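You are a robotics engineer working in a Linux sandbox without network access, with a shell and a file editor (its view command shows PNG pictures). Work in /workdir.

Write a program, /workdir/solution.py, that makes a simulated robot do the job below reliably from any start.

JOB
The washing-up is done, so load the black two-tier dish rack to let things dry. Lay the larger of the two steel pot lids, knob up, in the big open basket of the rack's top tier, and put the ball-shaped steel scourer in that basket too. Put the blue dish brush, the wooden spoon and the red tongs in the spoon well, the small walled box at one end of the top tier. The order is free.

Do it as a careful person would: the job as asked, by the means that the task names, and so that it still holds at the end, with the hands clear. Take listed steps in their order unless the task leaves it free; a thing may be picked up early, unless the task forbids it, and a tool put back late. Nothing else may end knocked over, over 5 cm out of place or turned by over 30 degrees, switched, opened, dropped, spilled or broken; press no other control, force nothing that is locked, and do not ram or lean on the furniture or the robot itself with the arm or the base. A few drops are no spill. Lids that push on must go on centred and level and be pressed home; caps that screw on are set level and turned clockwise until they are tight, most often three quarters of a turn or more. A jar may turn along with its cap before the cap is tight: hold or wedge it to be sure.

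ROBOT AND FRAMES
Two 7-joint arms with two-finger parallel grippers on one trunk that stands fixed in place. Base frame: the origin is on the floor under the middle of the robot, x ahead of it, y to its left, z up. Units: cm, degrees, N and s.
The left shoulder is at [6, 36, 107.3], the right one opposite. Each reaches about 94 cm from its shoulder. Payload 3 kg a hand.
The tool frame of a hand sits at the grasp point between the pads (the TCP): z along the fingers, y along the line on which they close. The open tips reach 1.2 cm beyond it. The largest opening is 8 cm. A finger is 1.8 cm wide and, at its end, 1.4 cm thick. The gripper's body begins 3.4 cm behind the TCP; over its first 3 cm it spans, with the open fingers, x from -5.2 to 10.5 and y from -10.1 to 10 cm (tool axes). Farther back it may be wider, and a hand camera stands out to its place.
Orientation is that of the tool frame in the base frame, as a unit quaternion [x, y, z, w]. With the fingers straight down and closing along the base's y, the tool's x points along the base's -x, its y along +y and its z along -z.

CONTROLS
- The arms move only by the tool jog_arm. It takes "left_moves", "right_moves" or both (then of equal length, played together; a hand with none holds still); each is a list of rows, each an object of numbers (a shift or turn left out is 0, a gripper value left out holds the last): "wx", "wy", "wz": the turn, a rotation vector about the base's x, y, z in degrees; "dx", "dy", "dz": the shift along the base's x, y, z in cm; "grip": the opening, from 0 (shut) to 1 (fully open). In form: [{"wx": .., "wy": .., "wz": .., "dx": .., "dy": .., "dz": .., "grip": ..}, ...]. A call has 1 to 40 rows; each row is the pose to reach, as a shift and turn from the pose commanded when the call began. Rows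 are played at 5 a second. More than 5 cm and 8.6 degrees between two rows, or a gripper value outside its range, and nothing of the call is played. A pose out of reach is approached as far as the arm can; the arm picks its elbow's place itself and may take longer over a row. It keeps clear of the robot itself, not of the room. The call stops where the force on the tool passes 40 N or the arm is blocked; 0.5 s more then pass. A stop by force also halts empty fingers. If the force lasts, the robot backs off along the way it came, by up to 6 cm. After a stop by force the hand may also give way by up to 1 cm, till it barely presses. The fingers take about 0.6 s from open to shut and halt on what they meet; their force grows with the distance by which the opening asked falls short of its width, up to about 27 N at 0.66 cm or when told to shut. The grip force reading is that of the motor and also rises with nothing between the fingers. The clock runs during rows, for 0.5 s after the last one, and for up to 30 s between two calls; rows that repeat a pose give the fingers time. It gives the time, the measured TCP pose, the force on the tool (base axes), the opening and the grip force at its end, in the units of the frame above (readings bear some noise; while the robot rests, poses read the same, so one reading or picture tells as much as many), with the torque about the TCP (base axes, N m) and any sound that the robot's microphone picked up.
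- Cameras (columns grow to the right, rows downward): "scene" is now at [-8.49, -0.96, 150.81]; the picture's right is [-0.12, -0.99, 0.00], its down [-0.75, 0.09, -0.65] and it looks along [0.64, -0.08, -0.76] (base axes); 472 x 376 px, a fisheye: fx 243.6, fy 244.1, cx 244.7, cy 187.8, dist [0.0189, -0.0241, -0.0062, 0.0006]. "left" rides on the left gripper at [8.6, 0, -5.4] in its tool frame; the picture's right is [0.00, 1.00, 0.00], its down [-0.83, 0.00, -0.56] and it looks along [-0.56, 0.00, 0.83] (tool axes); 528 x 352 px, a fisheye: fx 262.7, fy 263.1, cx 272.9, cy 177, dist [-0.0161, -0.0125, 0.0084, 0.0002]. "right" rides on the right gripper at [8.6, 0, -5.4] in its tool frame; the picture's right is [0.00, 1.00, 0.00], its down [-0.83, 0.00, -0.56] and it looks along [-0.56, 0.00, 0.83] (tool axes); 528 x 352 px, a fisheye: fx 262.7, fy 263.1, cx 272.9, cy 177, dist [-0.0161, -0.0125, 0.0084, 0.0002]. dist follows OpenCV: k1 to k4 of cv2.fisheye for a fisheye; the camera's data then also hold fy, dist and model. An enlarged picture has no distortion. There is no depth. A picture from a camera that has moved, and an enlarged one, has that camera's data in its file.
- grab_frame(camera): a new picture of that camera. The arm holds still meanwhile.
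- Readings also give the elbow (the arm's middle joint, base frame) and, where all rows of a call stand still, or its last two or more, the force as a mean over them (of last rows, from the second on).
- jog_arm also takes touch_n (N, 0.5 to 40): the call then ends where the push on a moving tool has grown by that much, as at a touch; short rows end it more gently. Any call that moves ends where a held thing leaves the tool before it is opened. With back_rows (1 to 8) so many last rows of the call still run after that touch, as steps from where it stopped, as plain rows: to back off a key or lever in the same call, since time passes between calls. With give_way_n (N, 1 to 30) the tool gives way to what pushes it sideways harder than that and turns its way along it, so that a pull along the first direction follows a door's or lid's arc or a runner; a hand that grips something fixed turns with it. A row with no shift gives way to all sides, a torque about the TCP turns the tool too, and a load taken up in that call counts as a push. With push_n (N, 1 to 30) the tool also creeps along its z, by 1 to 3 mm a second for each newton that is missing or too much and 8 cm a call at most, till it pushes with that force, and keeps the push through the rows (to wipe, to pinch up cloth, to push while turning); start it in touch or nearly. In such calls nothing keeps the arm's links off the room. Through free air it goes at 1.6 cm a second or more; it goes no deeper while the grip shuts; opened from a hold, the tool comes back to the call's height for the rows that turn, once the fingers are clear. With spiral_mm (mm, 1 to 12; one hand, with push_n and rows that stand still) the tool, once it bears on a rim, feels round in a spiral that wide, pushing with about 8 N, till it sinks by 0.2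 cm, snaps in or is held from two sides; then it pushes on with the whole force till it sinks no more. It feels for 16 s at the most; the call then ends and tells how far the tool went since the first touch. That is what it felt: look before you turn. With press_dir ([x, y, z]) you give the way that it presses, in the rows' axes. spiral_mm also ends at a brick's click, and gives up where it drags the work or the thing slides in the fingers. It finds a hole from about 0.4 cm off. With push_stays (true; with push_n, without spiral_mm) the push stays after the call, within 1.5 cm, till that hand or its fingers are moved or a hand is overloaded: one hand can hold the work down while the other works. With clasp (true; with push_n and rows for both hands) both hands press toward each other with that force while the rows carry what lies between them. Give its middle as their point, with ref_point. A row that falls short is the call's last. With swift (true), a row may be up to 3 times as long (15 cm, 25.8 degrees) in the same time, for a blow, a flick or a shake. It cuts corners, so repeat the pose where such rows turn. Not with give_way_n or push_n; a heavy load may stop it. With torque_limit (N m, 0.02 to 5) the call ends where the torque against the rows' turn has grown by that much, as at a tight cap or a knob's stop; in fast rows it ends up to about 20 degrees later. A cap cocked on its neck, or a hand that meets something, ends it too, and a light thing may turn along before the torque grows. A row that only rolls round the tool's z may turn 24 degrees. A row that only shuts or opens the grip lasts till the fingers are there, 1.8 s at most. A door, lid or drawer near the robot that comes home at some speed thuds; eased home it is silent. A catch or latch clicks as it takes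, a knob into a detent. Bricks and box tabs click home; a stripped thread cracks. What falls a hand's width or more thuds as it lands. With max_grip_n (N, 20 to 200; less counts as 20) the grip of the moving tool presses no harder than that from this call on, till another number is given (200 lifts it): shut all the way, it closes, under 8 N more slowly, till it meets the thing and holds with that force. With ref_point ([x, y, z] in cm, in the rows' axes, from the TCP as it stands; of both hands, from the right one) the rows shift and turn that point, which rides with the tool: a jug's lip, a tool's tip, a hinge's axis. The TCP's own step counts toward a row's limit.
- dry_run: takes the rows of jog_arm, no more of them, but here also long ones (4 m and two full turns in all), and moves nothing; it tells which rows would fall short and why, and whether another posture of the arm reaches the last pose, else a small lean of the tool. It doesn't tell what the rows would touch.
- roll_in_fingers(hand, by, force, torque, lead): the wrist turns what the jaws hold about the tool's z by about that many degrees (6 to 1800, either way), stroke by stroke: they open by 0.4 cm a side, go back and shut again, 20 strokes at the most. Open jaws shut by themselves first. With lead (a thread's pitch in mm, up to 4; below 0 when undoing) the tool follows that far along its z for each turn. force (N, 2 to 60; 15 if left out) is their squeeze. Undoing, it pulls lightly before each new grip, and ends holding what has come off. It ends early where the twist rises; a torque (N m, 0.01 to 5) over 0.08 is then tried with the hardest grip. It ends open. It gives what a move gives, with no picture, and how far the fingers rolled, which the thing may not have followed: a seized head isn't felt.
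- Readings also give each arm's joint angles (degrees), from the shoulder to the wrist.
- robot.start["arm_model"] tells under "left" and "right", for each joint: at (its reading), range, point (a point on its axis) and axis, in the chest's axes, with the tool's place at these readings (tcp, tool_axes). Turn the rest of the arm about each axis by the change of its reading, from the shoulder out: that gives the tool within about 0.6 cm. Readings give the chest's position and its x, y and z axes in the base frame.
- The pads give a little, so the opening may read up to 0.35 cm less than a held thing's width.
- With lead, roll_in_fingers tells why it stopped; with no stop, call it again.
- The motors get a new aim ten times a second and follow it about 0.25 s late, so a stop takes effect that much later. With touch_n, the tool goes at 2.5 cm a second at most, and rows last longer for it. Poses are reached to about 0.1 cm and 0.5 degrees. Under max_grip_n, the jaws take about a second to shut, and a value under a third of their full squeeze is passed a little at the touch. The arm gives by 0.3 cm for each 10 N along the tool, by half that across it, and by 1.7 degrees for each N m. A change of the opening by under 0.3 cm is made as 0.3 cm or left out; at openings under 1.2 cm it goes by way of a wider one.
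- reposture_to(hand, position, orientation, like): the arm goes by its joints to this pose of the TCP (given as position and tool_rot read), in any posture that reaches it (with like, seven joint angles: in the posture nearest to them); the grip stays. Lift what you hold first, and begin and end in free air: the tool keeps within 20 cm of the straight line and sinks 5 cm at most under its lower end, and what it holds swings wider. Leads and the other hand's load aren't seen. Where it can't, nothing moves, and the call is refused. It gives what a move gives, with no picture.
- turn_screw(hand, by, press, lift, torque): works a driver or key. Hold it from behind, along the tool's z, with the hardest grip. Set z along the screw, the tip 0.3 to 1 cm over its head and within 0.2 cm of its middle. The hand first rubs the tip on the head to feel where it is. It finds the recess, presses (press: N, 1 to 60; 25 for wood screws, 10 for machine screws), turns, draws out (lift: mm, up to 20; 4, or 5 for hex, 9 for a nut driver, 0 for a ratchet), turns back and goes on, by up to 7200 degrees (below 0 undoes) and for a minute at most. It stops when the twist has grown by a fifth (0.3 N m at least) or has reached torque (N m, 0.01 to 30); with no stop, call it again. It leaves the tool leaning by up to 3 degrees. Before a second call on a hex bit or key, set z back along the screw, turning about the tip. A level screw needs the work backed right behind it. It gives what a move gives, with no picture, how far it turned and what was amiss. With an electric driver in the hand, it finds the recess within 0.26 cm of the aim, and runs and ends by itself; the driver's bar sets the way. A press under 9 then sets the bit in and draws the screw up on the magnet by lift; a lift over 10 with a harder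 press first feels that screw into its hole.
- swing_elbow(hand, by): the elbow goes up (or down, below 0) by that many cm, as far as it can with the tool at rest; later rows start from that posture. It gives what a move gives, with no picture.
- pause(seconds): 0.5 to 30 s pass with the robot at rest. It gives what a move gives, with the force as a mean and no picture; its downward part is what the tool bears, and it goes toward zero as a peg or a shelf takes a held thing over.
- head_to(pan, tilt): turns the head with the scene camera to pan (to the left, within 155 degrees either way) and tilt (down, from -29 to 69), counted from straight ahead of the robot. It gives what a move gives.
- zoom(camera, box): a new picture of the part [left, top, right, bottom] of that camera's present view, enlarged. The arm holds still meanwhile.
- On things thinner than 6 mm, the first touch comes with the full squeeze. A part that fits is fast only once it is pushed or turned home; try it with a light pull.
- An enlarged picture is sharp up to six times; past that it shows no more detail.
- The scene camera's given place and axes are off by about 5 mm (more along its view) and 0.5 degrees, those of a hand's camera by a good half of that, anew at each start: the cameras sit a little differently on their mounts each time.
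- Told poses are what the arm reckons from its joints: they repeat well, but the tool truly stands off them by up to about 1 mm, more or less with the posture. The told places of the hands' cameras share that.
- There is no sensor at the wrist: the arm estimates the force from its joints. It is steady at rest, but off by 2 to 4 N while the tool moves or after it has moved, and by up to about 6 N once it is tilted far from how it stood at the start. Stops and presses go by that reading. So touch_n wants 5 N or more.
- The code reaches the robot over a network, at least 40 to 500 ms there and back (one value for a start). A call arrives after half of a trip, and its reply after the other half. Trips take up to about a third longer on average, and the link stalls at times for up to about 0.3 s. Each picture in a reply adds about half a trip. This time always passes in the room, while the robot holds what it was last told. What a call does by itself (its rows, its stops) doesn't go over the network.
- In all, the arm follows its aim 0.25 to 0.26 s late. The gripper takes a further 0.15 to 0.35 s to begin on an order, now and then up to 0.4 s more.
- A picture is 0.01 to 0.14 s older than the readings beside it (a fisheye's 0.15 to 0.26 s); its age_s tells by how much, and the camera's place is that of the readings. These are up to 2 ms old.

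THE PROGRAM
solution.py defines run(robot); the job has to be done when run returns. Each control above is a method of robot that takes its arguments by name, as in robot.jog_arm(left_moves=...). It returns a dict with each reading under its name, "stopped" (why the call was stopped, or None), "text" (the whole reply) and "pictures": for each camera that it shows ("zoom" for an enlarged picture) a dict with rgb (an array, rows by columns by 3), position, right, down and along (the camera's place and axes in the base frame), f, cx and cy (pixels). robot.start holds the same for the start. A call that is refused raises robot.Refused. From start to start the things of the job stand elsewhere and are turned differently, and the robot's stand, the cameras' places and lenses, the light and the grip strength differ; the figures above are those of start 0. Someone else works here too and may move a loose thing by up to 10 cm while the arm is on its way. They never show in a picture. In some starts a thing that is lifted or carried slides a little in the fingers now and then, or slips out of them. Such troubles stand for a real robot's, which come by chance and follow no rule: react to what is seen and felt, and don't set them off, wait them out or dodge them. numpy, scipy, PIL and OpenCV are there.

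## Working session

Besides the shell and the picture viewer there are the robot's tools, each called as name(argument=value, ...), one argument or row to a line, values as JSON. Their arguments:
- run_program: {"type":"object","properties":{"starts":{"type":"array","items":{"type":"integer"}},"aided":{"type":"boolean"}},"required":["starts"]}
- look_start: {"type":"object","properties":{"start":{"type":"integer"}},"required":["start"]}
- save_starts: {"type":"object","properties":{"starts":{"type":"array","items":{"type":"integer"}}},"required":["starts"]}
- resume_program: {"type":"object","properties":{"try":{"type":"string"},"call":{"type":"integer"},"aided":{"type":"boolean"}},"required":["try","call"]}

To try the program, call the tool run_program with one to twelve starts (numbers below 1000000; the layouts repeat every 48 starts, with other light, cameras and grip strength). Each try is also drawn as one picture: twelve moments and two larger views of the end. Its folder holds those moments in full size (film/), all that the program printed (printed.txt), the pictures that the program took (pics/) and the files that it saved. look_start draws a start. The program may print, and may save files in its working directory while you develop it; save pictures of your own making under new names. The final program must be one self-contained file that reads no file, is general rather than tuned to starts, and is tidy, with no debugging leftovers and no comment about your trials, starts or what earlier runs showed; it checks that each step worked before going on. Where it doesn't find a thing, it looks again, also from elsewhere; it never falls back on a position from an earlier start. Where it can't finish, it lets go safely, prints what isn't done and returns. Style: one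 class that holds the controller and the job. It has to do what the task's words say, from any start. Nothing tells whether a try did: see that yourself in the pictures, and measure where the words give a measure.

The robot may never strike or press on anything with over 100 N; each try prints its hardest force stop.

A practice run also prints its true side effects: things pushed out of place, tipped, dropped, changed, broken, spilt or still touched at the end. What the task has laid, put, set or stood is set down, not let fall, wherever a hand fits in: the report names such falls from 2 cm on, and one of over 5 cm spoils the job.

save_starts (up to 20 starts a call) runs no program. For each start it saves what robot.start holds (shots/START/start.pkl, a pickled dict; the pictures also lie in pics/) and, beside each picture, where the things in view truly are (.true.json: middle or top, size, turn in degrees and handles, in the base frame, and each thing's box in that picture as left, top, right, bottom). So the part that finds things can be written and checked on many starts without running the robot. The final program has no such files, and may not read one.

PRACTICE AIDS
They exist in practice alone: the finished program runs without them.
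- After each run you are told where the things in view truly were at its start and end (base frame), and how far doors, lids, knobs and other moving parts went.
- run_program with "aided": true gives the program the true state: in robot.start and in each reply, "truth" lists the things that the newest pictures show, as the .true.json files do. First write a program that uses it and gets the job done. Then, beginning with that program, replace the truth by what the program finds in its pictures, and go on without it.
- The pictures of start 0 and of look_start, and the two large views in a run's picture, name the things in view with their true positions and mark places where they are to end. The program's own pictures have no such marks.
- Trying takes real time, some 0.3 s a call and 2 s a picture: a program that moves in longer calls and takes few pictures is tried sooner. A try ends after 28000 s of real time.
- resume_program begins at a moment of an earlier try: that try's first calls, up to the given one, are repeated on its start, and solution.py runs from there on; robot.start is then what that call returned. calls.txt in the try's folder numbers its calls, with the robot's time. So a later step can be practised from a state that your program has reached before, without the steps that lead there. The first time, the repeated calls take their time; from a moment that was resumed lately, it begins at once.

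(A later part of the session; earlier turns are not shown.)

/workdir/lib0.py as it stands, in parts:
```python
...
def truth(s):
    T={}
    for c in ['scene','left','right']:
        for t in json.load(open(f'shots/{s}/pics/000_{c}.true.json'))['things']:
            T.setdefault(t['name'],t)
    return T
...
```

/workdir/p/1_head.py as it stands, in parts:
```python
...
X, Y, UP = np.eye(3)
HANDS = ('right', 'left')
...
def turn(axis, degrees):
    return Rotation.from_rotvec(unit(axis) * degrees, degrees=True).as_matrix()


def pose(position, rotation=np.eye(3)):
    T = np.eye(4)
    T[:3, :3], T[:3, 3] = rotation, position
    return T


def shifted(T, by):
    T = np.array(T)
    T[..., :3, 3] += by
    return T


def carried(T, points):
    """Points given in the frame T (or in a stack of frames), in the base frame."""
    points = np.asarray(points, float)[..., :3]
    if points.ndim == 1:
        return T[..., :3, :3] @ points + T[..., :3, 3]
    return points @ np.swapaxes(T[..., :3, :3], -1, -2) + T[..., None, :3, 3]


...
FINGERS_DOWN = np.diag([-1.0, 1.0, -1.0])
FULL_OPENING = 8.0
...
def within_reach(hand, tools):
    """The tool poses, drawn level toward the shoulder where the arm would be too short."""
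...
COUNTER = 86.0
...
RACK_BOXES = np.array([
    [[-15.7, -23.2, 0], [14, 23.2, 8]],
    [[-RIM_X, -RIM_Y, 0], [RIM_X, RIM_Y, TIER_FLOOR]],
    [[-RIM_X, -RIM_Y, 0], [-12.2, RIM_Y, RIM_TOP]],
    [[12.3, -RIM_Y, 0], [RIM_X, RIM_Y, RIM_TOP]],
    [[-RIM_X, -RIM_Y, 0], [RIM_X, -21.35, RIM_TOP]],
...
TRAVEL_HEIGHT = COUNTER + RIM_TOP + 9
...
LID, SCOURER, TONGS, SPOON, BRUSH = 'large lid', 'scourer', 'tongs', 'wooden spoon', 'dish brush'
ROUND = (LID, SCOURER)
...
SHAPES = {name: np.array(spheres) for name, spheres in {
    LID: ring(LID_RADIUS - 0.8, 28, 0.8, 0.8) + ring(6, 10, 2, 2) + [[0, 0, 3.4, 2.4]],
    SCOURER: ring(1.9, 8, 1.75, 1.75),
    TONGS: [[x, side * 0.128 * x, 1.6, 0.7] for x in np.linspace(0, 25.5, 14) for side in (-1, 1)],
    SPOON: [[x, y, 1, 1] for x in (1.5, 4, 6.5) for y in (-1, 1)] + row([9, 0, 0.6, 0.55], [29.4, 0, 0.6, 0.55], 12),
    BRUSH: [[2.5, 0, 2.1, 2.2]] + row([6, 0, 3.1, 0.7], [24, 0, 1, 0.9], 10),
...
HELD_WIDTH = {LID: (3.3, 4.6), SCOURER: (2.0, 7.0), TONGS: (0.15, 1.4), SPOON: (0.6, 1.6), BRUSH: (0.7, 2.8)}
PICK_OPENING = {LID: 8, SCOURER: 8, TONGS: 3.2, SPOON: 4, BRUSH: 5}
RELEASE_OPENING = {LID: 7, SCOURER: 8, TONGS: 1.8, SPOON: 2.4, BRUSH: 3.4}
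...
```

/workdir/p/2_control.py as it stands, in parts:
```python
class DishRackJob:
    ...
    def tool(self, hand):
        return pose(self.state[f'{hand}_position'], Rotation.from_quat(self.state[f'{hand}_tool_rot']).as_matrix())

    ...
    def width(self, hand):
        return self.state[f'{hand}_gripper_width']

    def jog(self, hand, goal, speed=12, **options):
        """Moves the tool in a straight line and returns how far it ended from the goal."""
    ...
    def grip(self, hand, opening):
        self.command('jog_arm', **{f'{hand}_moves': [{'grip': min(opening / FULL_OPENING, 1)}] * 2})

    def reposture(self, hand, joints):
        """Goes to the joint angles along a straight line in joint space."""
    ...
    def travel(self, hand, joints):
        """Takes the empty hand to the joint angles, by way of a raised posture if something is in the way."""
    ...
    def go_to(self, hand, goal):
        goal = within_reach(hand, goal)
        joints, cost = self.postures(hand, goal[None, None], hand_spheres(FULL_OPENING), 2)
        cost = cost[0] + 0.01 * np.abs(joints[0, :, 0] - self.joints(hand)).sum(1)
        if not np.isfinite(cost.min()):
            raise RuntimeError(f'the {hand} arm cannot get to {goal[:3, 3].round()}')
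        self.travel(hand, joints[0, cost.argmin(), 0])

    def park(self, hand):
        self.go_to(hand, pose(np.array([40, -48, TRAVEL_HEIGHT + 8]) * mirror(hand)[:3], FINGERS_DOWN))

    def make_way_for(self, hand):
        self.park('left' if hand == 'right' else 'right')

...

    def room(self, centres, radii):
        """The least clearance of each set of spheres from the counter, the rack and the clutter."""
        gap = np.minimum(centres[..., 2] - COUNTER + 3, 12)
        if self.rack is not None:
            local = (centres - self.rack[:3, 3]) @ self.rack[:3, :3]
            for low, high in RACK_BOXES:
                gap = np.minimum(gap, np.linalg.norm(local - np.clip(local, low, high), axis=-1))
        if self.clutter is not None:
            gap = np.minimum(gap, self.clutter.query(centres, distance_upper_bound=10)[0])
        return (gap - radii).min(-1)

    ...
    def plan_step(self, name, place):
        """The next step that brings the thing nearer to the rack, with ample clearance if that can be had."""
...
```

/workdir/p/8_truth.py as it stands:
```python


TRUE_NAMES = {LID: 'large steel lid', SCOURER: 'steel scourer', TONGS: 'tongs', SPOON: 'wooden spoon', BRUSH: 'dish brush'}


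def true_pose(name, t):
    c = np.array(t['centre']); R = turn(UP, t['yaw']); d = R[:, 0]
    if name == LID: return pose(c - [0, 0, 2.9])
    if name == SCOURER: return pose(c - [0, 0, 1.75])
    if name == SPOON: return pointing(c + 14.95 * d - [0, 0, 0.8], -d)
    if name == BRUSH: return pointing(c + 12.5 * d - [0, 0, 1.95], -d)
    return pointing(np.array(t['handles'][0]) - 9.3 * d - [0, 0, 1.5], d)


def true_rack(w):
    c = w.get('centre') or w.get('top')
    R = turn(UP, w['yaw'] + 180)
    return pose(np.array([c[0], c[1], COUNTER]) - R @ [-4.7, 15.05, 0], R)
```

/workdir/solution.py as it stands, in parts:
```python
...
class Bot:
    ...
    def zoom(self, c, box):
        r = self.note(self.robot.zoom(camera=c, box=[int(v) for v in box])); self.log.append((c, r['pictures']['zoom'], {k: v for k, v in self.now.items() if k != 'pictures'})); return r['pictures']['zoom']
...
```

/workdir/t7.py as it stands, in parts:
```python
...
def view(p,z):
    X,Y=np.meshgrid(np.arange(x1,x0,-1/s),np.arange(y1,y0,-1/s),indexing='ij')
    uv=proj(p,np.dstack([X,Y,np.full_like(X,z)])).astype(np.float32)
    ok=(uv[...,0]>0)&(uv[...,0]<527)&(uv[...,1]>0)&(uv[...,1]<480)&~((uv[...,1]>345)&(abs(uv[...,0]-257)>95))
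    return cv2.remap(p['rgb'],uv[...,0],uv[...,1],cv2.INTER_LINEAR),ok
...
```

```bash
cd /workdir; cat > p/3_vision.py <<'E'

    # Seeing

    def picture(self, hand):
        """An undistorted picture from the hand's camera, with a mask of what the hand itself does not hide."""
        shot = self.robot.zoom(camera=hand, box=[100, 0, 450, 350])['pictures']['zoom']
        return make_view(shot, self.tool(hand), self.width(hand))

    def look_from(self, hand, spot):
        """A picture from above, with the camera at this spot of the rack's frame."""
        stance = self.rack[:3, :3] @ turn(Y, 10) @ FINGERS_DOWN
        self.go_to(hand, pose(carried(self.rack, spot) - stance @ CAMERA_PLACE, stance))
        return self.picture(hand)

    def survey(self, zone, offset=(0, 0, 0)):
        """Looks at a zone from several sides and measures the relief of what stands there."""
        hand, spots, bounds, levels = ZONES[zone]
        self.make_way_for(hand)
        if self.width(hand) < FULL_OPENING - 0.3:
            self.grip(hand, FULL_OPENING)
        self.clutter = None
        self.views = [self.look_from(hand, np.add(spot, offset)) for spot in spots]
        self.area = self.rack[:2, 3] + bounds
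        self.relief = measure_relief(self.views, self.area, COUNTER + levels)
        if len(self.relief):
            self.relief = self.relief[self.rack_gap(self.relief) > 2]
E
cat > p/1b_vision.py <<'E'

# Where each zone is looked at from, in the rack's frame: the hand, the camera's spots, the corners of the zone,
# and the heights above the counter at which things are sought.
CAMERA_PLACE = np.array([8.6, 0, -5.4])
ZONES = {
    'left': ('left', [(-10, 43, 44), (0, 45, 42), (0, 68, 42), (-10, 66, 44)], [(-18, 21), (36, 95)],
             np.arange(0, 14, 0.5)),
    'right': ('right', [(-10, -47, 43), (1, -48, 42), (1, -35, 43), (-10, -34, 44)], [(-20, -68), (34, -21)],
              np.arange(0, 14, 0.5)),
    'rack': ('right', [(-10, -12, 58), (-10, 4, 58), (-14, 18, 58), (-3, 14, 56)], [(-20, -30), (22, 40)],
             np.arange(17, 37, 0.5)),
}


# Pictures

def make_view(shot, tool, opening):
    rotation = np.array([shot['right'], shot['down'], shot['along']], float)
    lens = np.array([[shot['f'], 0, shot['cx']], [0, shot['f'], shot['cy']], [0, 0, 1]])
    position = np.array(shot['position'], float)
    rgb = np.asarray(shot['rgb'], np.float32)
    rows, columns = np.indices(rgb.shape[:2])
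    rays = np.dstack([columns, rows, np.ones_like(rows)]) @ np.linalg.inv(lens).T @ rotation @ tool[:3, :3]
    origin = carried(np.linalg.inv(tool), position)
    at_fingers = origin + rays * (origin[0] / np.maximum(-rays[..., :1], 1e-3))
    hidden = (at_fingers[..., 2] < -2.6) | ((at_fingers[..., 2] < 2.4) & (np.abs(at_fingers[..., 1]) > opening / 2 - 0.7))
    return dict(rgb=rgb, clear=(~hidden).astype(np.float32), position=position, matrix=lens @ rotation)


def project(view, points):
    pixels = (np.asarray(points, float) - view['position']) @ view['matrix'].T
    return pixels[..., :2] / np.maximum(pixels[..., 2:], 1e-3)


def from_above(view, image, area, height, scale):
    """An image of the view as a map of the level plane at this height; rows run along x and columns along y."""
    plane = np.column_stack([Y / scale, X / scale, np.append(area[0], height) - view['position']])
    size = ((area[1] - area[0]) * scale).astype(int)[::-1].tolist()
    return cv2.warpPerspective(image, view['matrix'] @ plane, size, flags=cv2.INTER_LINEAR | cv2.WARP_INVERSE_MAP)


def blur(image, sigma):
    return cv2.GaussianBlur(image, (0, 0), sigma)


def agreement(views, area, heights, scale):
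    """For each height, a map of how well the patterns in the views agree when laid on that plane."""
    patterns = [np.log(view['rgb'].mean(2) + 10) for view in views]
    maps = []
    for height in heights:
        flat = [from_above(view, pattern, area, height, scale) for view, pattern in zip(views, patterns)]
        seen = [cv2.erode(from_above(view, view['clear'], area, height, scale), np.ones((9, 9))) > 0.99 for view in views]
        flat = [image - blur(image, 0.8 * scale) for image in flat]
        power = [blur(image ** 2, 0.6 * scale) + 1e-3 for image in flat]
        total, pairs = 0, 0
        for i in range(len(views)):
            for k in range(i):
                both = seen[i] & seen[k]
                total = total + both * blur(flat[i] * flat[k], 0.6 * scale) / np.sqrt(power[i] * power[k])
                pairs = pairs + both
        maps.append(total / np.maximum(pairs, 3))
    return np.array(maps)


def measure_relief(views, area, heights, scale=4):
    """Points on the surfaces that stand above the lowest of the heights."""
    match = agreement(views, area, heights, scale)
    best = ndimage.maximum_filter1d(match, 9, axis=0)
    sharp = match - ndimage.minimum_filter1d(match, 13, axis=0) > 0.3
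    surface = (match == best) & (match > 0.62) & sharp
    surface[:2] = surface[-1] = False
    labels, count = ndimage.label(surface, np.ones((3, 3, 3)))
    surface &= (np.bincount(labels.ravel()) > 1.5 * scale ** 2)[labels]
    level, i, k = np.nonzero(surface[:, ::2, ::2])
    return np.column_stack([area[0][0] + 2 * i / scale, area[0][1] + 2 * k / scale, heights[level]])
E
cat > p/4_job.py <<'E'

    # Handling

    def check_held(self, hand, name):
        low, high = HELD_WIDTH[name]
        if not low < self.width(hand) < high:
            raise RuntimeError(f'it is not in the fingers (opening {self.width(hand)} cm)')

    def feel_to(self, hand, goal, tolerance=0.6, speed=4):
        """Moves on gently, and fails if the hand meets something before the goal."""
        for _ in range(2):
            if self.jog(hand, goal, speed, touch_n=8) < tolerance:
                return
        raise RuntimeError(f'the {hand} hand met something on its way')

    def pick(self, name, place, plan):
        hand, (low, hover, high) = plan['hand'], plan['pick']
        self.make_way_for(hand)
        self.travel(hand, plan['pick_joints'][2])
        self.grip(hand, PICK_OPENING[name])
        self.jog(hand, hover)
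        low = self.recheck(hand, name, place) @ np.linalg.inv(place) @ low
        self.jog(hand, shifted(low, 4.5 * UP))
        self.feel_to(hand, low)
        self.grip(hand, 0)
        self.check_held(hand, name)
        self.spy('gripped', hand, name, plan)
        for goal in (hover, high)[:plan['stage']]:
            self.jog(hand, goal, 10)
            self.check_held(hand, name)

    def put(self, name, plan):
        hand, (low, near, high) = plan['hand'], plan['put']
        self.reposture(hand, plan['put_joints'][plan['stage']])
        self.check_held(hand, name)
        self.spy('carried', hand, name, plan)
        self.feel_to(hand, near)
        self.check_held(hand, name)
        # The lid, and anything that goes on the counter, is lowered till it is felt to bear.
        sink = 0.6 if name == LID or not plan['into_rack'] else 0
        if self.jog(hand, shifted(low, -sink * UP), 1.5, touch_n=6) > sink + 1.5:
            self.feel_to(hand, shifted(low, -sink * UP), sink + 1.5, 1.5)
        self.spy('lowered', hand, name, plan)
        opening = RELEASE_OPENING[name] if plan['into_rack'] else max(PICK_OPENING[name], self.width(hand) + 2.5)
        self.grip(hand, opening)
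        self.feel_to(hand, shifted(self.tool(hand), 4.5 * UP))
        self.jog(hand, high)
        self.spy('left', hand, name, plan)

    def push(self, name, place, plan):
        hand, (_, hover, begin, end, after, high) = plan['hand'], plan['push']
        self.make_way_for(hand)
        self.travel(hand, plan['joints'][0])
        self.jog(hand, hover)
        correction = self.recheck(hand, name, place) @ np.linalg.inv(place)
        self.grip(hand, 0)
        self.feel_to(hand, correction @ begin)
        self.feel_to(hand, correction @ end, 3)
        self.jog(hand, after)
        self.jog(hand, high)

    def back_off(self, hand):
        """Lets go of whatever the hand may hold and raises it."""
        self.grip(hand, FULL_OPENING)
        now = self.tool(hand)
        self.jog(hand, within_reach(hand, shifted(now, max(TRAVEL_HEIGHT - now[2, 3], 0) * UP)))

    # The job

    def stow(self, name):
        for _ in range(6):
            place = self.find(name)
            plan = self.plan_step(name, place)
            self.spy('plan', plan['hand'], name, plan)
            try:
                if 'push' in plan:
                    self.push(name, place, plan)
                else:
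                    self.pick(name, place, plan)
                    self.put(name, plan)
                    if plan['into_rack']:
                        self.stowed[name] = plan['put'][0] @ np.linalg.inv(plan['hold'])
                        return
            except RuntimeError as setback:
                print(f'{name}: {setback}')
                self.spy('setback', plan['hand'], name, plan)
                self.back_off(plan['hand'])

    def run(self):
        self.find_rack()
        for name in (LID, SCOURER, TONGS, SPOON, BRUSH):
            try:
                self.stow(name)
            except RuntimeError as setback:
                print(f'{name}: {setback}')
        self.survey('rack')
        for hand in HANDS:
            self.park(hand)
E
cat > p/9_aided.py <<'E'


import pickle, time


class Tap:
    """Counts calls, logs replies and keeps the newest truth."""
    def __init__(self, robot):
        self.r, self.start, self.Refused, self.n, self.truth, self.fresh = robot, robot.start, robot.Refused, 0, {}, []
        self.note(robot.start)

    def note(self, reply):
        if reply.get('truth') is not None and reply.get('pictures'):
            self.fresh = [t['name'] for t in reply['truth']]
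            for t in reply['truth']: self.truth[t['name']] = t

    def __getattr__(self, name):
        def call(**kw):
            self.n += 1
            reply = getattr(self.r, name)(**kw); self.note(reply)
            extra = [l for l in reply['text'].split('\n') if not l.startswith(('left_', 'right_', 'chest', 'head', 'time_s')) and 'joints allow' not in l and l.strip()]
            if name in ('jog_arm', 'reposture_to') and (reply.get('stopped') or extra):
                h = kw.get('hand') or ('left' if 'left_moves' in kw else 'right')
                print('   #%d %s t=%.0f %s F%s w%s' % (self.n, name, reply['time_s'], reply[h + '_position'], reply[h + '_contact_force'], reply[h + '_gripper_width']), reply.get('stopped'), [e[:150] for e in extra if e != 'stopped: %s' % reply.get('stopped')])
            return reply
        return call


class Aided(DishRackJob):
    def __init__(self, robot):
        super().__init__(Tap(robot)); self.log = []; self.tag = ''
        np.set_printoptions(precision=1, suppress=True, linewidth=200)

    def picture(self, hand):
        shot = self.robot.zoom(camera=hand, box=[100, 0, 450, 350])['pictures']['zoom']
        self.log.append(dict(tag=self.tag, n=self.robot.n, hand=hand, tool=self.tool(hand), width=self.width(hand), truth=dict(self.robot.truth), fresh=self.robot.fresh,
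                             shot={k: v for k, v in shot.items() if k != 'rgb'}, png=cv2.imencode('.png', np.asarray(shot['rgb']))[1]))
        return make_view(shot, self.tool(hand), self.width(hand))

    def survey(self, zone, offset=(0, 0, 0)):
        self.tag = 'survey %s %d' % (zone, self.robot.n)
        super().survey(zone, offset)

    def true(self, name):
        return true_pose(name, self.robot.truth[TRUE_NAMES[name]])

    def find_rack(self):
        self.make_way_for('right')
        stance = turn(Y, 10) @ FINGERS_DOWN
        self.go_to('right', pose([58, -24, 146], stance)); self.tag = 'rack wide'; self.picture('right')
        self.rack = true_rack(self.robot.truth['dish rack spoon well'])
        self.tag = 'rack near'
        self.look_from('right', (-10, 0, 58))

    def find(self, name):
        zone = 'right' if name == TONGS else 'left'
        self.survey(zone)
        place = self.true(name)
        local = carried(np.linalg.inv(self.rack), place[:3, 3])
        if local[2] > 10: self.survey('rack')
        elif (local[1] < 0) != (zone == 'right'): self.survey('right' if local[1] < 0 else 'left')
        return self.true(name)

    def recheck(self, hand, name, place):
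        self.tag = 'hover ' + name
        self.picture(hand)
        now = self.true(name)
        if name in ROUND: now[:3, :3] = place[:3, :3]
        moved = np.abs(carried(now - place, SHAPES[name])).max()
        if moved > 1.5: raise RuntimeError('it has been moved by %.1f' % moved)
        return now

    def spy(self, tag, hand, name, plan):
        head = '#%d t=%.0f %s %s %s' % (self.robot.n, self.state['time_s'], name, tag, hand)
        if tag == 'plan':
            kind = 'push' if 'push' in plan else 'direct' if plan['into_rack'] else 'relay'
            print(head, kind, 'margin', self.margin, 'cost %.1f' % plan['cost'], 'at', self.true(name)[:3, 3], 'hold', plan.get('hold', np.eye(4))[:3, 3], (plan.get('pick') if kind != 'push' else plan['push'])[0][:3, 2])
            return
        self.tag = tag + ' ' + name
        self.picture(hand)
        t = self.robot.truth[TRUE_NAMES[name]]
        inv = np.linalg.inv(self.tool(hand))
        held = ' in tool ' + str(carried(inv, t['centre'])) + str(carried(inv, t['handles'][0]) if t.get('handles') else '') if tag != 'left' else ''
        print(head, 'w', self.width(hand), 'rack', carried(np.linalg.inv(self.rack), t['centre']), 'tilt', t.get('tilt'), 'z', t['foot_top_z'], held, '' if TRUE_NAMES[name] in self.robot.fresh else 'STALE')


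def run(robot):
    job = Aided(robot)
    try:
        job.run()
    finally:
        pickle.dump(job.log, open('log.pkl', 'wb'))
E
python3 - <<'E'
s=open('p/2_control.py').read()
s=s.replace('''    def room(self, centres, radii):''','''    def rack_gap(self, points):
        local = (points - self.rack[:3, 3]) @ self.rack[:3, :3]
        return np.min([np.linalg.norm(local - np.clip(local, *box), axis=-1) for box in RACK_BOXES], axis=0)

    def room(self, centres, radii):''')
s=s.replace('''            local = (centres - self.rack[:3, 3]) @ self.rack[:3, :3]
            for low, high in RACK_BOXES:
                gap = np.minimum(gap, np.linalg.norm(local - np.clip(local, low, high), axis=-1))
''','''            gap = np.minimum(gap, self.rack_gap(centres))
''')
open('p/2_control.py','w').write(s)
E
cat > mk.sh <<'E'
#!/bin/sh
cd /workdir; cat p/1_head.py p/1b_vision.py p/2_control.py p/3_vision.py p/4_job.py p/8_truth.py p/9_aided.py > solution.py; python3 -c "import ast;ast.parse(open('solution.py').read())"
E
chmod +x mk.sh; ./mk.sh
```

```text
(no output)
```

run_program(
  starts=[0],
  aided=true,
)

```text
start 0: the program ran to its end; ended at 695 s after 446 calls; force stops 3, the hardest at 46 N; side effects: none; picture: runs/011_start0/film.png
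truly, at the start (base frame, cm): large steel lid middle [62.4, 15.5, 88.9], turned 104.0 degrees; dish rack top basket top [64.4, -31.5, 103.6], turned -180.0 degrees; steel scourer middle [54.5, 35.5, 87.7], turned -125.0 degrees; dish brush middle [81.0, 31.0, 88.0], turned -88.0 degrees; dish rack spoon well top [59.0, -9.8, 103.6], turned -180.0 degrees; wooden spoon middle [65.0, 45.0, 86.8], turned 180.0 degrees; tongs middle [63.8, -62.4, 87.5], turned -122.0 degrees; dish rack middle [62.5, -24.4, 99.7], turned -180.0 degrees
truly, at the end (base frame, cm): large steel lid middle [60.6, -25.6, 111.1], turned 62.0 degrees; dish rack top basket top [59.7, -28.8, 103.6], turned 168.0 degrees; steel scourer middle [57.7, -39.6, 105.7], turned 93.0 degrees; dish brush middle [57.0, -4.3, 111.2], turned -59.0 degrees; dish rack spoon well top [58.9, -6.5, 103.6], turned 168.0 degrees; wooden spoon middle [60.6, -2.3, 112.3], turned -132.0 degrees; tongs middle [62.0, -3.2, 112.3], turned 40.0 degrees
truly, parts that move: kettle lid turns from 0 (shut) to 82 (open) degrees: -0 at the start, -0 to -0 on the way, -0 at the end; kitchen scale tare button slides from 0 (shut) to 2 (open) mm: -0 at the start, -0 to -0 on the way, -0 at the end; kettle switch turns from 0 (shut) to 14 (open) degrees: 0 at the start, 0 to 0 on the way, 0 at the end; top drawer slides from 0 (shut) to 515 (open) mm: -0 at the start, -0 to -0 on the way, -0 at the end; right low cupboard door turns from 0 (shut) to 108 (open) degrees: 0 at the start, 0 to 0 on the way, 0 at the end
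37] F[-0.3, 1.0, -0.1] w7.96 None ['stops so far: 3, the hardest at 46 N']
   #419 reposture_to t=658 [58.98, -36.83, 137.18] F[-0.3, -0.9, -0.7] w8.0 None ['stops so far: 3, the hardest at 46 N']
   #421 reposture_to t=660 [57.27, -21.78, 137.13] F[1.9, -0.5, 0.6] w8.0 None ['stops so far: 3, the hardest at 46 N']
   #423 reposture_to t=662 [52.6, -9.33, 137.13] F[-0.4, -1.4, 0.5] w8.0 None ['stops so far: 3, the hardest at 46 N']
   #425 reposture_to t=665 [57.34, -14.78, 135.16] F[1.0, -1.3, -0.7] w8.0 None ['stops so far: 3, the hardest at 46 N']
#426 t=665 dish brush plan right direct margin 1.0 cost 2.5 at [ 61.2 -14.4 111.5] hold [23.   0.   1.4] [ 0.1 -0.4 -0.9]
   #427 reposture_to t=668 [57.12, -4.51, 129.64] F[0.9, -0.3, 0.6] w8.0 None ['stops so far: 3, the hardest at 46 N']
   #428 reposture_to t=670 [53.84, 6.42, 124.79] F[-1.5, -0.8, 1.2] w8.0 None ['stops so far: 3, the hardest at 46 N']
   #429 jog_arm t=672 [53.86, 6.44, 124.88] F[-0.7, -0.5, 1.1] w4.99 None ['stops so far: 3, the hardest at 46 N']
   #430 jog_arm t=673 [54.92, 7.61, 119.86] F[0.3, -0.7, 2.1] w4.99 None ['stops so far: 3, the hardest at 46 N']
   #432 jog_arm t=675 [54.92, 7.72, 117.28] F[-0.6, 0.3, 1.7] w4.99 None ['stops so far: 3, the hardest at 46 N']
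   #433 jog_arm t=678 [54.89, 7.73, 112.94] F[0.1, -0.4, 2.4] w4.99 None ['stops so far: 3, the hardest at 46 N']
   #434 jog_arm t=679 [54.88, 7.71, 112.9] F[0.9, -0.8, 2.5] w0.0 None ['stops so far: 3, the hardest at 46 N']
dish brush: it is not in the fingers (opening 0.0 cm)
#434 t=679 dish brush setback right w 0.0 rack [-5.2 22.2 27.6] tilt 15 z [108.3, 118.8]  in tool [10.2 -0.6  3.8][ 4.8 -0.3  0.3] 
   #436 jog_arm t=682 [54.88, 7.71, 112.94] F[1.0, -1.2, 2.4] w8.0 None ['stops so far: 3, the hardest at 46 N']
   #437 jog_arm t=683 [54.8, 7.61, 122.39] F[-1.5, 0.3, -0.1] w8.0 None ['stops so far: 3, the hardest at 46 N']
   #438 reposture_to t=686 [58.91, -36.9, 137.21] F[0.3, -0.1, -1.1] w8.0 None ['stops so far: 3, the hardest at 46 N']
   #440 reposture_to t=687 [57.24, -21.77, 137.2] F[0.7, -1.4, -1.1] w8.0 None ['stops so far: 3, the hardest at 46 N']
   #442 reposture_to t=689 [52.54, -9.23, 137.12] F[-0.3, -0.4, -0.8] w8.0 None ['stops so far: 3, the hardest at 46 N']
   #444 reposture_to t=691 [57.43, -14.89, 135.22] F[-1.8, 0.3, -0.4] w8.0 None ['stops so far: 3, the hardest at 46 N']
   #446 reposture_to t=694 [40.01, -48.03, 130.4] F[1.7, -0.5, -0.3] w8.0 None ['stops so far: 3, the hardest at 46 N']
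```

```bash
cd /workdir; grep -v "None \['stops so far" runs/011_start0/printed.txt | cut -c1-230 | head -70
```

```text
#14 t=18 large lid plan right direct margin 1.0 cost 1.2 at [62.4 15.5 86. ] hold [0. 0. 5.] [ 0.  0. -1.]
#23 t=36 large lid gripped right w 4.06 rack [-1.3 40.4  2.9] tilt 0 z [86.0, 91.8]  in tool [0.  0.  2.2][-0.  0. -0.] 
#27 t=44 large lid carried right w 4.06 rack [ 1.  -3.4 34.3] tilt 0 z [117.3, 123.3]  in tool [ 0.  -0.   2.2][ 0.  -0.   0.1] 
   #30 jog_arm t=51 [64.74, -28.25, 113.33] F[-1.0, -1.1, -0.7] w4.06 stopped in row 8 (right hand): the force on the tool changed by as much as was asked; the commanded pose now lies on the row's line, as far along as the tool go
#30 t=51 large lid lowered right w 4.06 rack [ 1.  -3.3 25.2] tilt 0 z [108.2, 114.2]  in tool [-0.  -0.   2.1][-0.  -0.1 -0.1] 
#34 t=56 large lid left right w 6.94 rack [ 0.8 -3.4 25.1] tilt 1 z [108.0, 114.2]  
#46 t=72 scourer plan right direct margin 1.0 cost 8.6 at [54.5 35.5 86. ] hold [0.  0.  2.4] [ 0.2  0.2 -1. ]
#55 t=92 scourer gripped right w 4.6 rack [-9.2 60.4  1.8] tilt 0 z [86.0, 89.6]  in tool [-0.2 -0.   0.5] 
#60 t=103 scourer carried right w 4.02 rack [  0.5 -17.4  33.3] tilt 1 z [117.5, 121.1]  in tool [-0.1 -0.   0.5] 
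#63 t=111 scourer lowered right w 4.02 rack [  0.5 -17.5  21.9] tilt 0 z [106.2, 109.7]  in tool [-0.2 -0.   0.5] 
#67 t=117 scourer left right w 8.0 rack [  0.8 -17.6  19.7] tilt 5 z [103.5, 107.8]  
#76 t=126 tongs plan right direct margin 1.0 cost 2.6 at [ 69.1 -51.1  86. ] hold [19.3  2.5  1.6] [ 0.1  0.3 -1. ]
#84 t=142 tongs gripped right w 0.51 rack [ -0.3 -37.4   1.5] tilt 0 z [86.0, 89.0]  in tool [ 6.7 -0.5  2. ][ 9.9 -1.6  3. ] 
#89 t=153 tongs carried right w 0.51 rack [-2.2 30.  41. ] tilt 41 z [116.8, 137.1]  in tool [ 6.5 -1.   2.1][ 9.7 -2.3  3.1] 
   #92 jog_arm t=164 [59.67, -0.78, 118.24] F[-0.1, 1.0, -1.3] w0.51 stopped in row 16 (right hand): the force on the tool changed by as much as was asked; the commanded pose now lies on the row's line, as far along as the tool go
#92 t=164 tongs lowered right w 0.51 rack [-2.4 19.2 27.6] tilt 42 z [103.4, 123.7]  in tool [ 6.5 -0.7  2.2][ 9.7 -1.9  3.3] 
#96 t=170 tongs left right w 1.79 rack [-2.5 19.9 26.9] tilt 37 z [103.5, 122.3]  
#106 t=182 wooden spoon plan left direct margin 1.0 cost 3.9 at [50. 45. 86.] hold [25.   0.   1.4] [ 0.  0. -1.]
#115 t=200 wooden spoon gripped left w 1.13 rack [ 1.3 69.8  0.8] tilt 1 z [86.0, 87.6]  in tool [-10.1   0.1   0.6][-4.2  0.   0.8] 
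#120 t=212 wooden spoon carried left w 1.13 rack [-6.8 32.9 42. ] tilt 40 z [117.7, 138.3]  in tool [-10.1  -0.    0.7][-4.2 -0.   0.8] 
   #123 jog_arm t=222 [57.09, 3.86, 123.26] F[0.1, 0.9, 0.3] w1.13 stopped in row 10 (left hand): the force on the tool changed by as much as was asked; the commanded pose now lies on the row's line, as far along as the tool got [
   #124 jog_arm t=223 [57.13, 3.85, 123.24] F[-0.7, 1.7, 0.1] w1.13 stopped in row 3 (left hand): the force on the tool changed by as much as was asked; the commanded pose now lies on the row's line, as far along as the tool got [
   #125 jog_arm t=225 [57.13, 3.8, 123.2] F[-1.9, 1.9, 0.8] w1.13 stopped in row 3 (left hand): the force on the tool changed by as much as was asked; the commanded pose now lies on the row's line, as far along as the tool got ["s
wooden spoon: the left hand met something on its way
#125 t=225 wooden spoon setback left w 1.13 rack [-5.8 21.5 30.1] tilt 41 z [105.8, 126.5]  in tool [-10.1  -0.    0.7][-4.2 -0.   0.7] 
#146 t=252 wooden spoon plan right direct margin 1.0 cost 0.9 at [ 59.2 -19.6 112. ] hold [25.   0.   1.4] [ 0.  -0.3 -1. ]
   #150 jog_arm t=259 [57.21, 5.18, 123.01] F[0.8, -0.5, -1.0] w4.02 stopped in row 3 (right hand): the force on the tool passed its limit at 46 N (the readings are from after the stop); the commanded pose is now the measured one 
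   #153 jog_arm t=262 [57.79, 5.91, 119.02] F[-0.4, 1.7, 2.5] w3.71 stopped in row 2 (right hand): the force on the tool changed by as much as was asked; the commanded pose now lies on the row's line, as far along as the tool got 
   #154 jog_arm t=264 [57.78, 5.93, 119.02] F[0.5, 2.5, 2.1] w3.71 stopped in row 2 (right hand): the force on the tool changed by as much as was asked; the commanded pose now lies on the row's line, as far along as the tool got [
wooden spoon: the right hand met something on its way
#154 t=264 wooden spoon setback right w 3.71 rack [-5.5 20.8 26.8] tilt 38 z [102.9, 122.7]  in tool [ 8.  -0.1  8.7][ 4.3 -0.1  4. ] 
#175 t=291 wooden spoon plan right direct margin 1.0 cost 0.9 at [ 59. -19. 112.] hold [25.   0.   1.4] [ 0.  -0.3 -1. ]
   #179 jog_arm t=300 [57.11, 5.83, 123.5] F[1.7, 0.5, 6.4] w4.06 stopped in row 3 (right hand): the force on the tool passed its limit at 46 N (the readings are from after the stop); the commanded pose is now the measured one ['s
wooden spoon: it has been moved by 1.6
#180 t=300 wooden spoon setback right w 4.06 rack [-5.2 22.  26.8] tilt 38 z [102.9, 122.7]  in tool [ 5.8 -0.4 12.6][ 2.1 -1.   7.9] 
#201 t=328 wooden spoon plan right direct margin 1.0 cost 0.9 at [ 58.  -17.7 112. ] hold [25.   0.   1.4] [-0.  -0.4 -0.9]
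   #206 jog_arm t=337 [57.67, 5.8, 120.44] F[-2.0, -5.3, 30.8] w3.94 None ['right hand out of reach, approached as far as the arm can: row 2 (row 2: the arm is stretched; short by 0.4 cm and 0.0 degrees)', 'stops so far: 2, the ha
   #207 jog_arm t=338 [57.92, 6.09, 120.58] F[-0.3, -1.0, 9.2] w3.98 stopped in row 2 (right hand): the force on the tool passed its limit at 46 N (the readings are from after the stop); the commanded pose is now the measured one 
   #208 jog_arm t=339 [57.88, 5.98, 120.64] F[-0.4, 0.0, 4.2] w3.98 stopped in row 2 (right hand): the force on the tool changed by as much as was asked; the commanded pose now lies on the row's line, as far along as the tool got 
wooden spoon: the right hand met something on its way
#208 t=339 wooden spoon setback right w 3.98 rack [-4.6 23.6 27.1] tilt 42 z [102.8, 123.3]  in tool [ 3.7 -1.1  9.8][ 0.5 -2.1  4.8] 
#229 t=367 wooden spoon plan right direct margin 1.0 cost 1.1 at [ 53.3 -15.5 111.9] hold [25.   0.   1.4] [-0.1 -0.1 -1. ]
   #234 jog_arm t=375 [61.88, 6.63, 119.24] F[-4.7, -2.1, 7.5] w3.94 None ['right hand out of reach, approached as far as the arm can: row 3 (row 3: the arm is stretched; short by 1.7 cm and 0.0 degrees)', 'stops so far: 3, the ha
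   #235 jog_arm t=377 [62.05, 6.82, 119.12] F[0.5, 1.2, -1.6] w3.98 stopped in row 2 (right hand): the force on the tool changed by as much as was asked; the commanded pose now lies on the row's line, as far along as the tool got 
   #236 jog_arm t=378 [62.14, 6.88, 118.46] F[-2.0, -2.0, 2.3] w3.98 stopped in row 3 (right hand): the force on the tool changed by as much as was asked; the commanded pose now lies on the row's line, as far along as the tool got
wooden spoon: the right hand met something on its way
#236 t=378 wooden spoon setback right w 3.98 rack [-4.7 24.  26.6] tilt 39 z [102.5, 122.7]  in tool [ 7.6 -0.1  6.8][ 3.2 -0.8  2.8] 
#257 t=406 wooden spoon plan right direct margin 1.0 cost 3.4 at [ 51.3 -13.7 111.8] hold [27.   0.   1.5] [ 0.1 -0.1 -1. ]
   #263 jog_arm t=416 [65.25, 9.4, 118.16] F[0.2, 1.6, 2.9] w3.94 stopped in row 2 (right hand): the force on the tool changed by as much as was asked; the commanded pose now lies on the row's line, as far along as the tool got ['
   #264 jog_arm t=417 [65.22, 9.37, 118.13] F[-0.1, -0.1, 1.0] w3.94 stopped in row 2 (right hand): the force on the tool changed by as much as was asked; the commanded pose now lies on the row's line, as far along as the tool got
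wooden spoon: the right hand met something on its way
#264 t=417 wooden spoon setback right w 3.94 rack [-4.7 24.2 26.8] tilt 36 z [103.4, 122.3]  in tool [11.7  1.1  5.3][6.8 0.5 1.9] 
#276 t=434 dish brush plan left direct margin 1.0 cost 2.9 at [81.4 18.5 86. ] hold [20.   0.   1.5] [-0.   0.2 -1. ]
#284 t=450 dish brush gripped left w 2.46 rack [17.3 55.9  2. ] tilt 0 z [86.0, 89.9]  in tool [-7.3 -0.  -1.8][-1.  0.  0.] 
#288 t=458 dish brush carried left w 2.42 rack [-8.7 29.2 41.5] tilt 40 z [117.8, 137.2]  in tool [-7.2  0.  -1.9][-1.  -0.  -0.1] 
   #290 jog_arm t=465 [54.52, 1.48, 123.12] F[-2.0, 1.4, -1.2] w2.42 stopped in row 18 (left hand): the force on the tool changed by as much as was asked; the commanded pose now lies on the row's line, as far along as the tool got
   #291 jog_arm t=466 [54.47, 1.21, 123.01] F[-0.9, 2.7, 0.4] w2.42 stopped in row 2 (left hand): the force on the tool changed by as much as was asked; the commanded pose now lies on the row's line, as far along as the tool got [
dish brush: the left hand met something on its way
#291 t=466 dish brush setback left w 2.42 rack [-8.7 20.1 32.7] tilt 40 z [109.0, 128.4]  in tool [-7.2  0.1 -1.9][-0.9  0.  -0. ] 
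#311 t=491 dish brush plan right direct margin 1.0 cost 1.3 at [ 57.9 -14.2 111.3] hold [20.   0.   1.5] [ 0.  -0.4 -0.9]
dish brush: it is not in the fingers (opening 0.12 cm)
#319 t=506 dish brush setback right w 0.12 rack [-6.1 23.2 28.7] tilt 10 z [111.2, 118.3]  in tool [ 7.6 -0.4  1.2][ 1.6 -0.1 -1.4] 
#340 t=533 dish brush plan right direct margin 1.0 cost 1.6 at [ 57.6 -14.3 111.3] hold [21.5  0.   1.4] [-0.  -0.4 -0.9]
dish brush: it is not in the fingers (opening 0.27 cm)
#347 t=545 dish brush setback right w 0.27 rack [-5.2 23.5 28.1] tilt 10 z [110.1, 118.2]  in tool [ 8.5 -0.6  2.3][ 2.7 -0.1 -0.7] 
#368 t=576 dish brush plan right direct margin 1.0 cost 1.6 at [ 59.3 -14.5 111.5] hold [21.5  0.   1.4] [ 0.  -0.4 -0.9]
dish brush: it is not in the fingers (opening 0.23 cm)
#376 t=591 dish brush setback right w 0.23 rack [-4.4 23.  28.3] tilt 9 z [110.3, 118.3]  in tool [ 8.8 -0.6  2.4][ 3.  -0.1 -0.6] 
#397 t=620 dish brush plan right direct margin 1.0 cost 1.4 at [ 61.  -14.6 111.5] hold [20.   0.   1.5] [ 0.1 -0.4 -0.9]
dish brush: it is not in the fingers (opening 0.31 cm)
```

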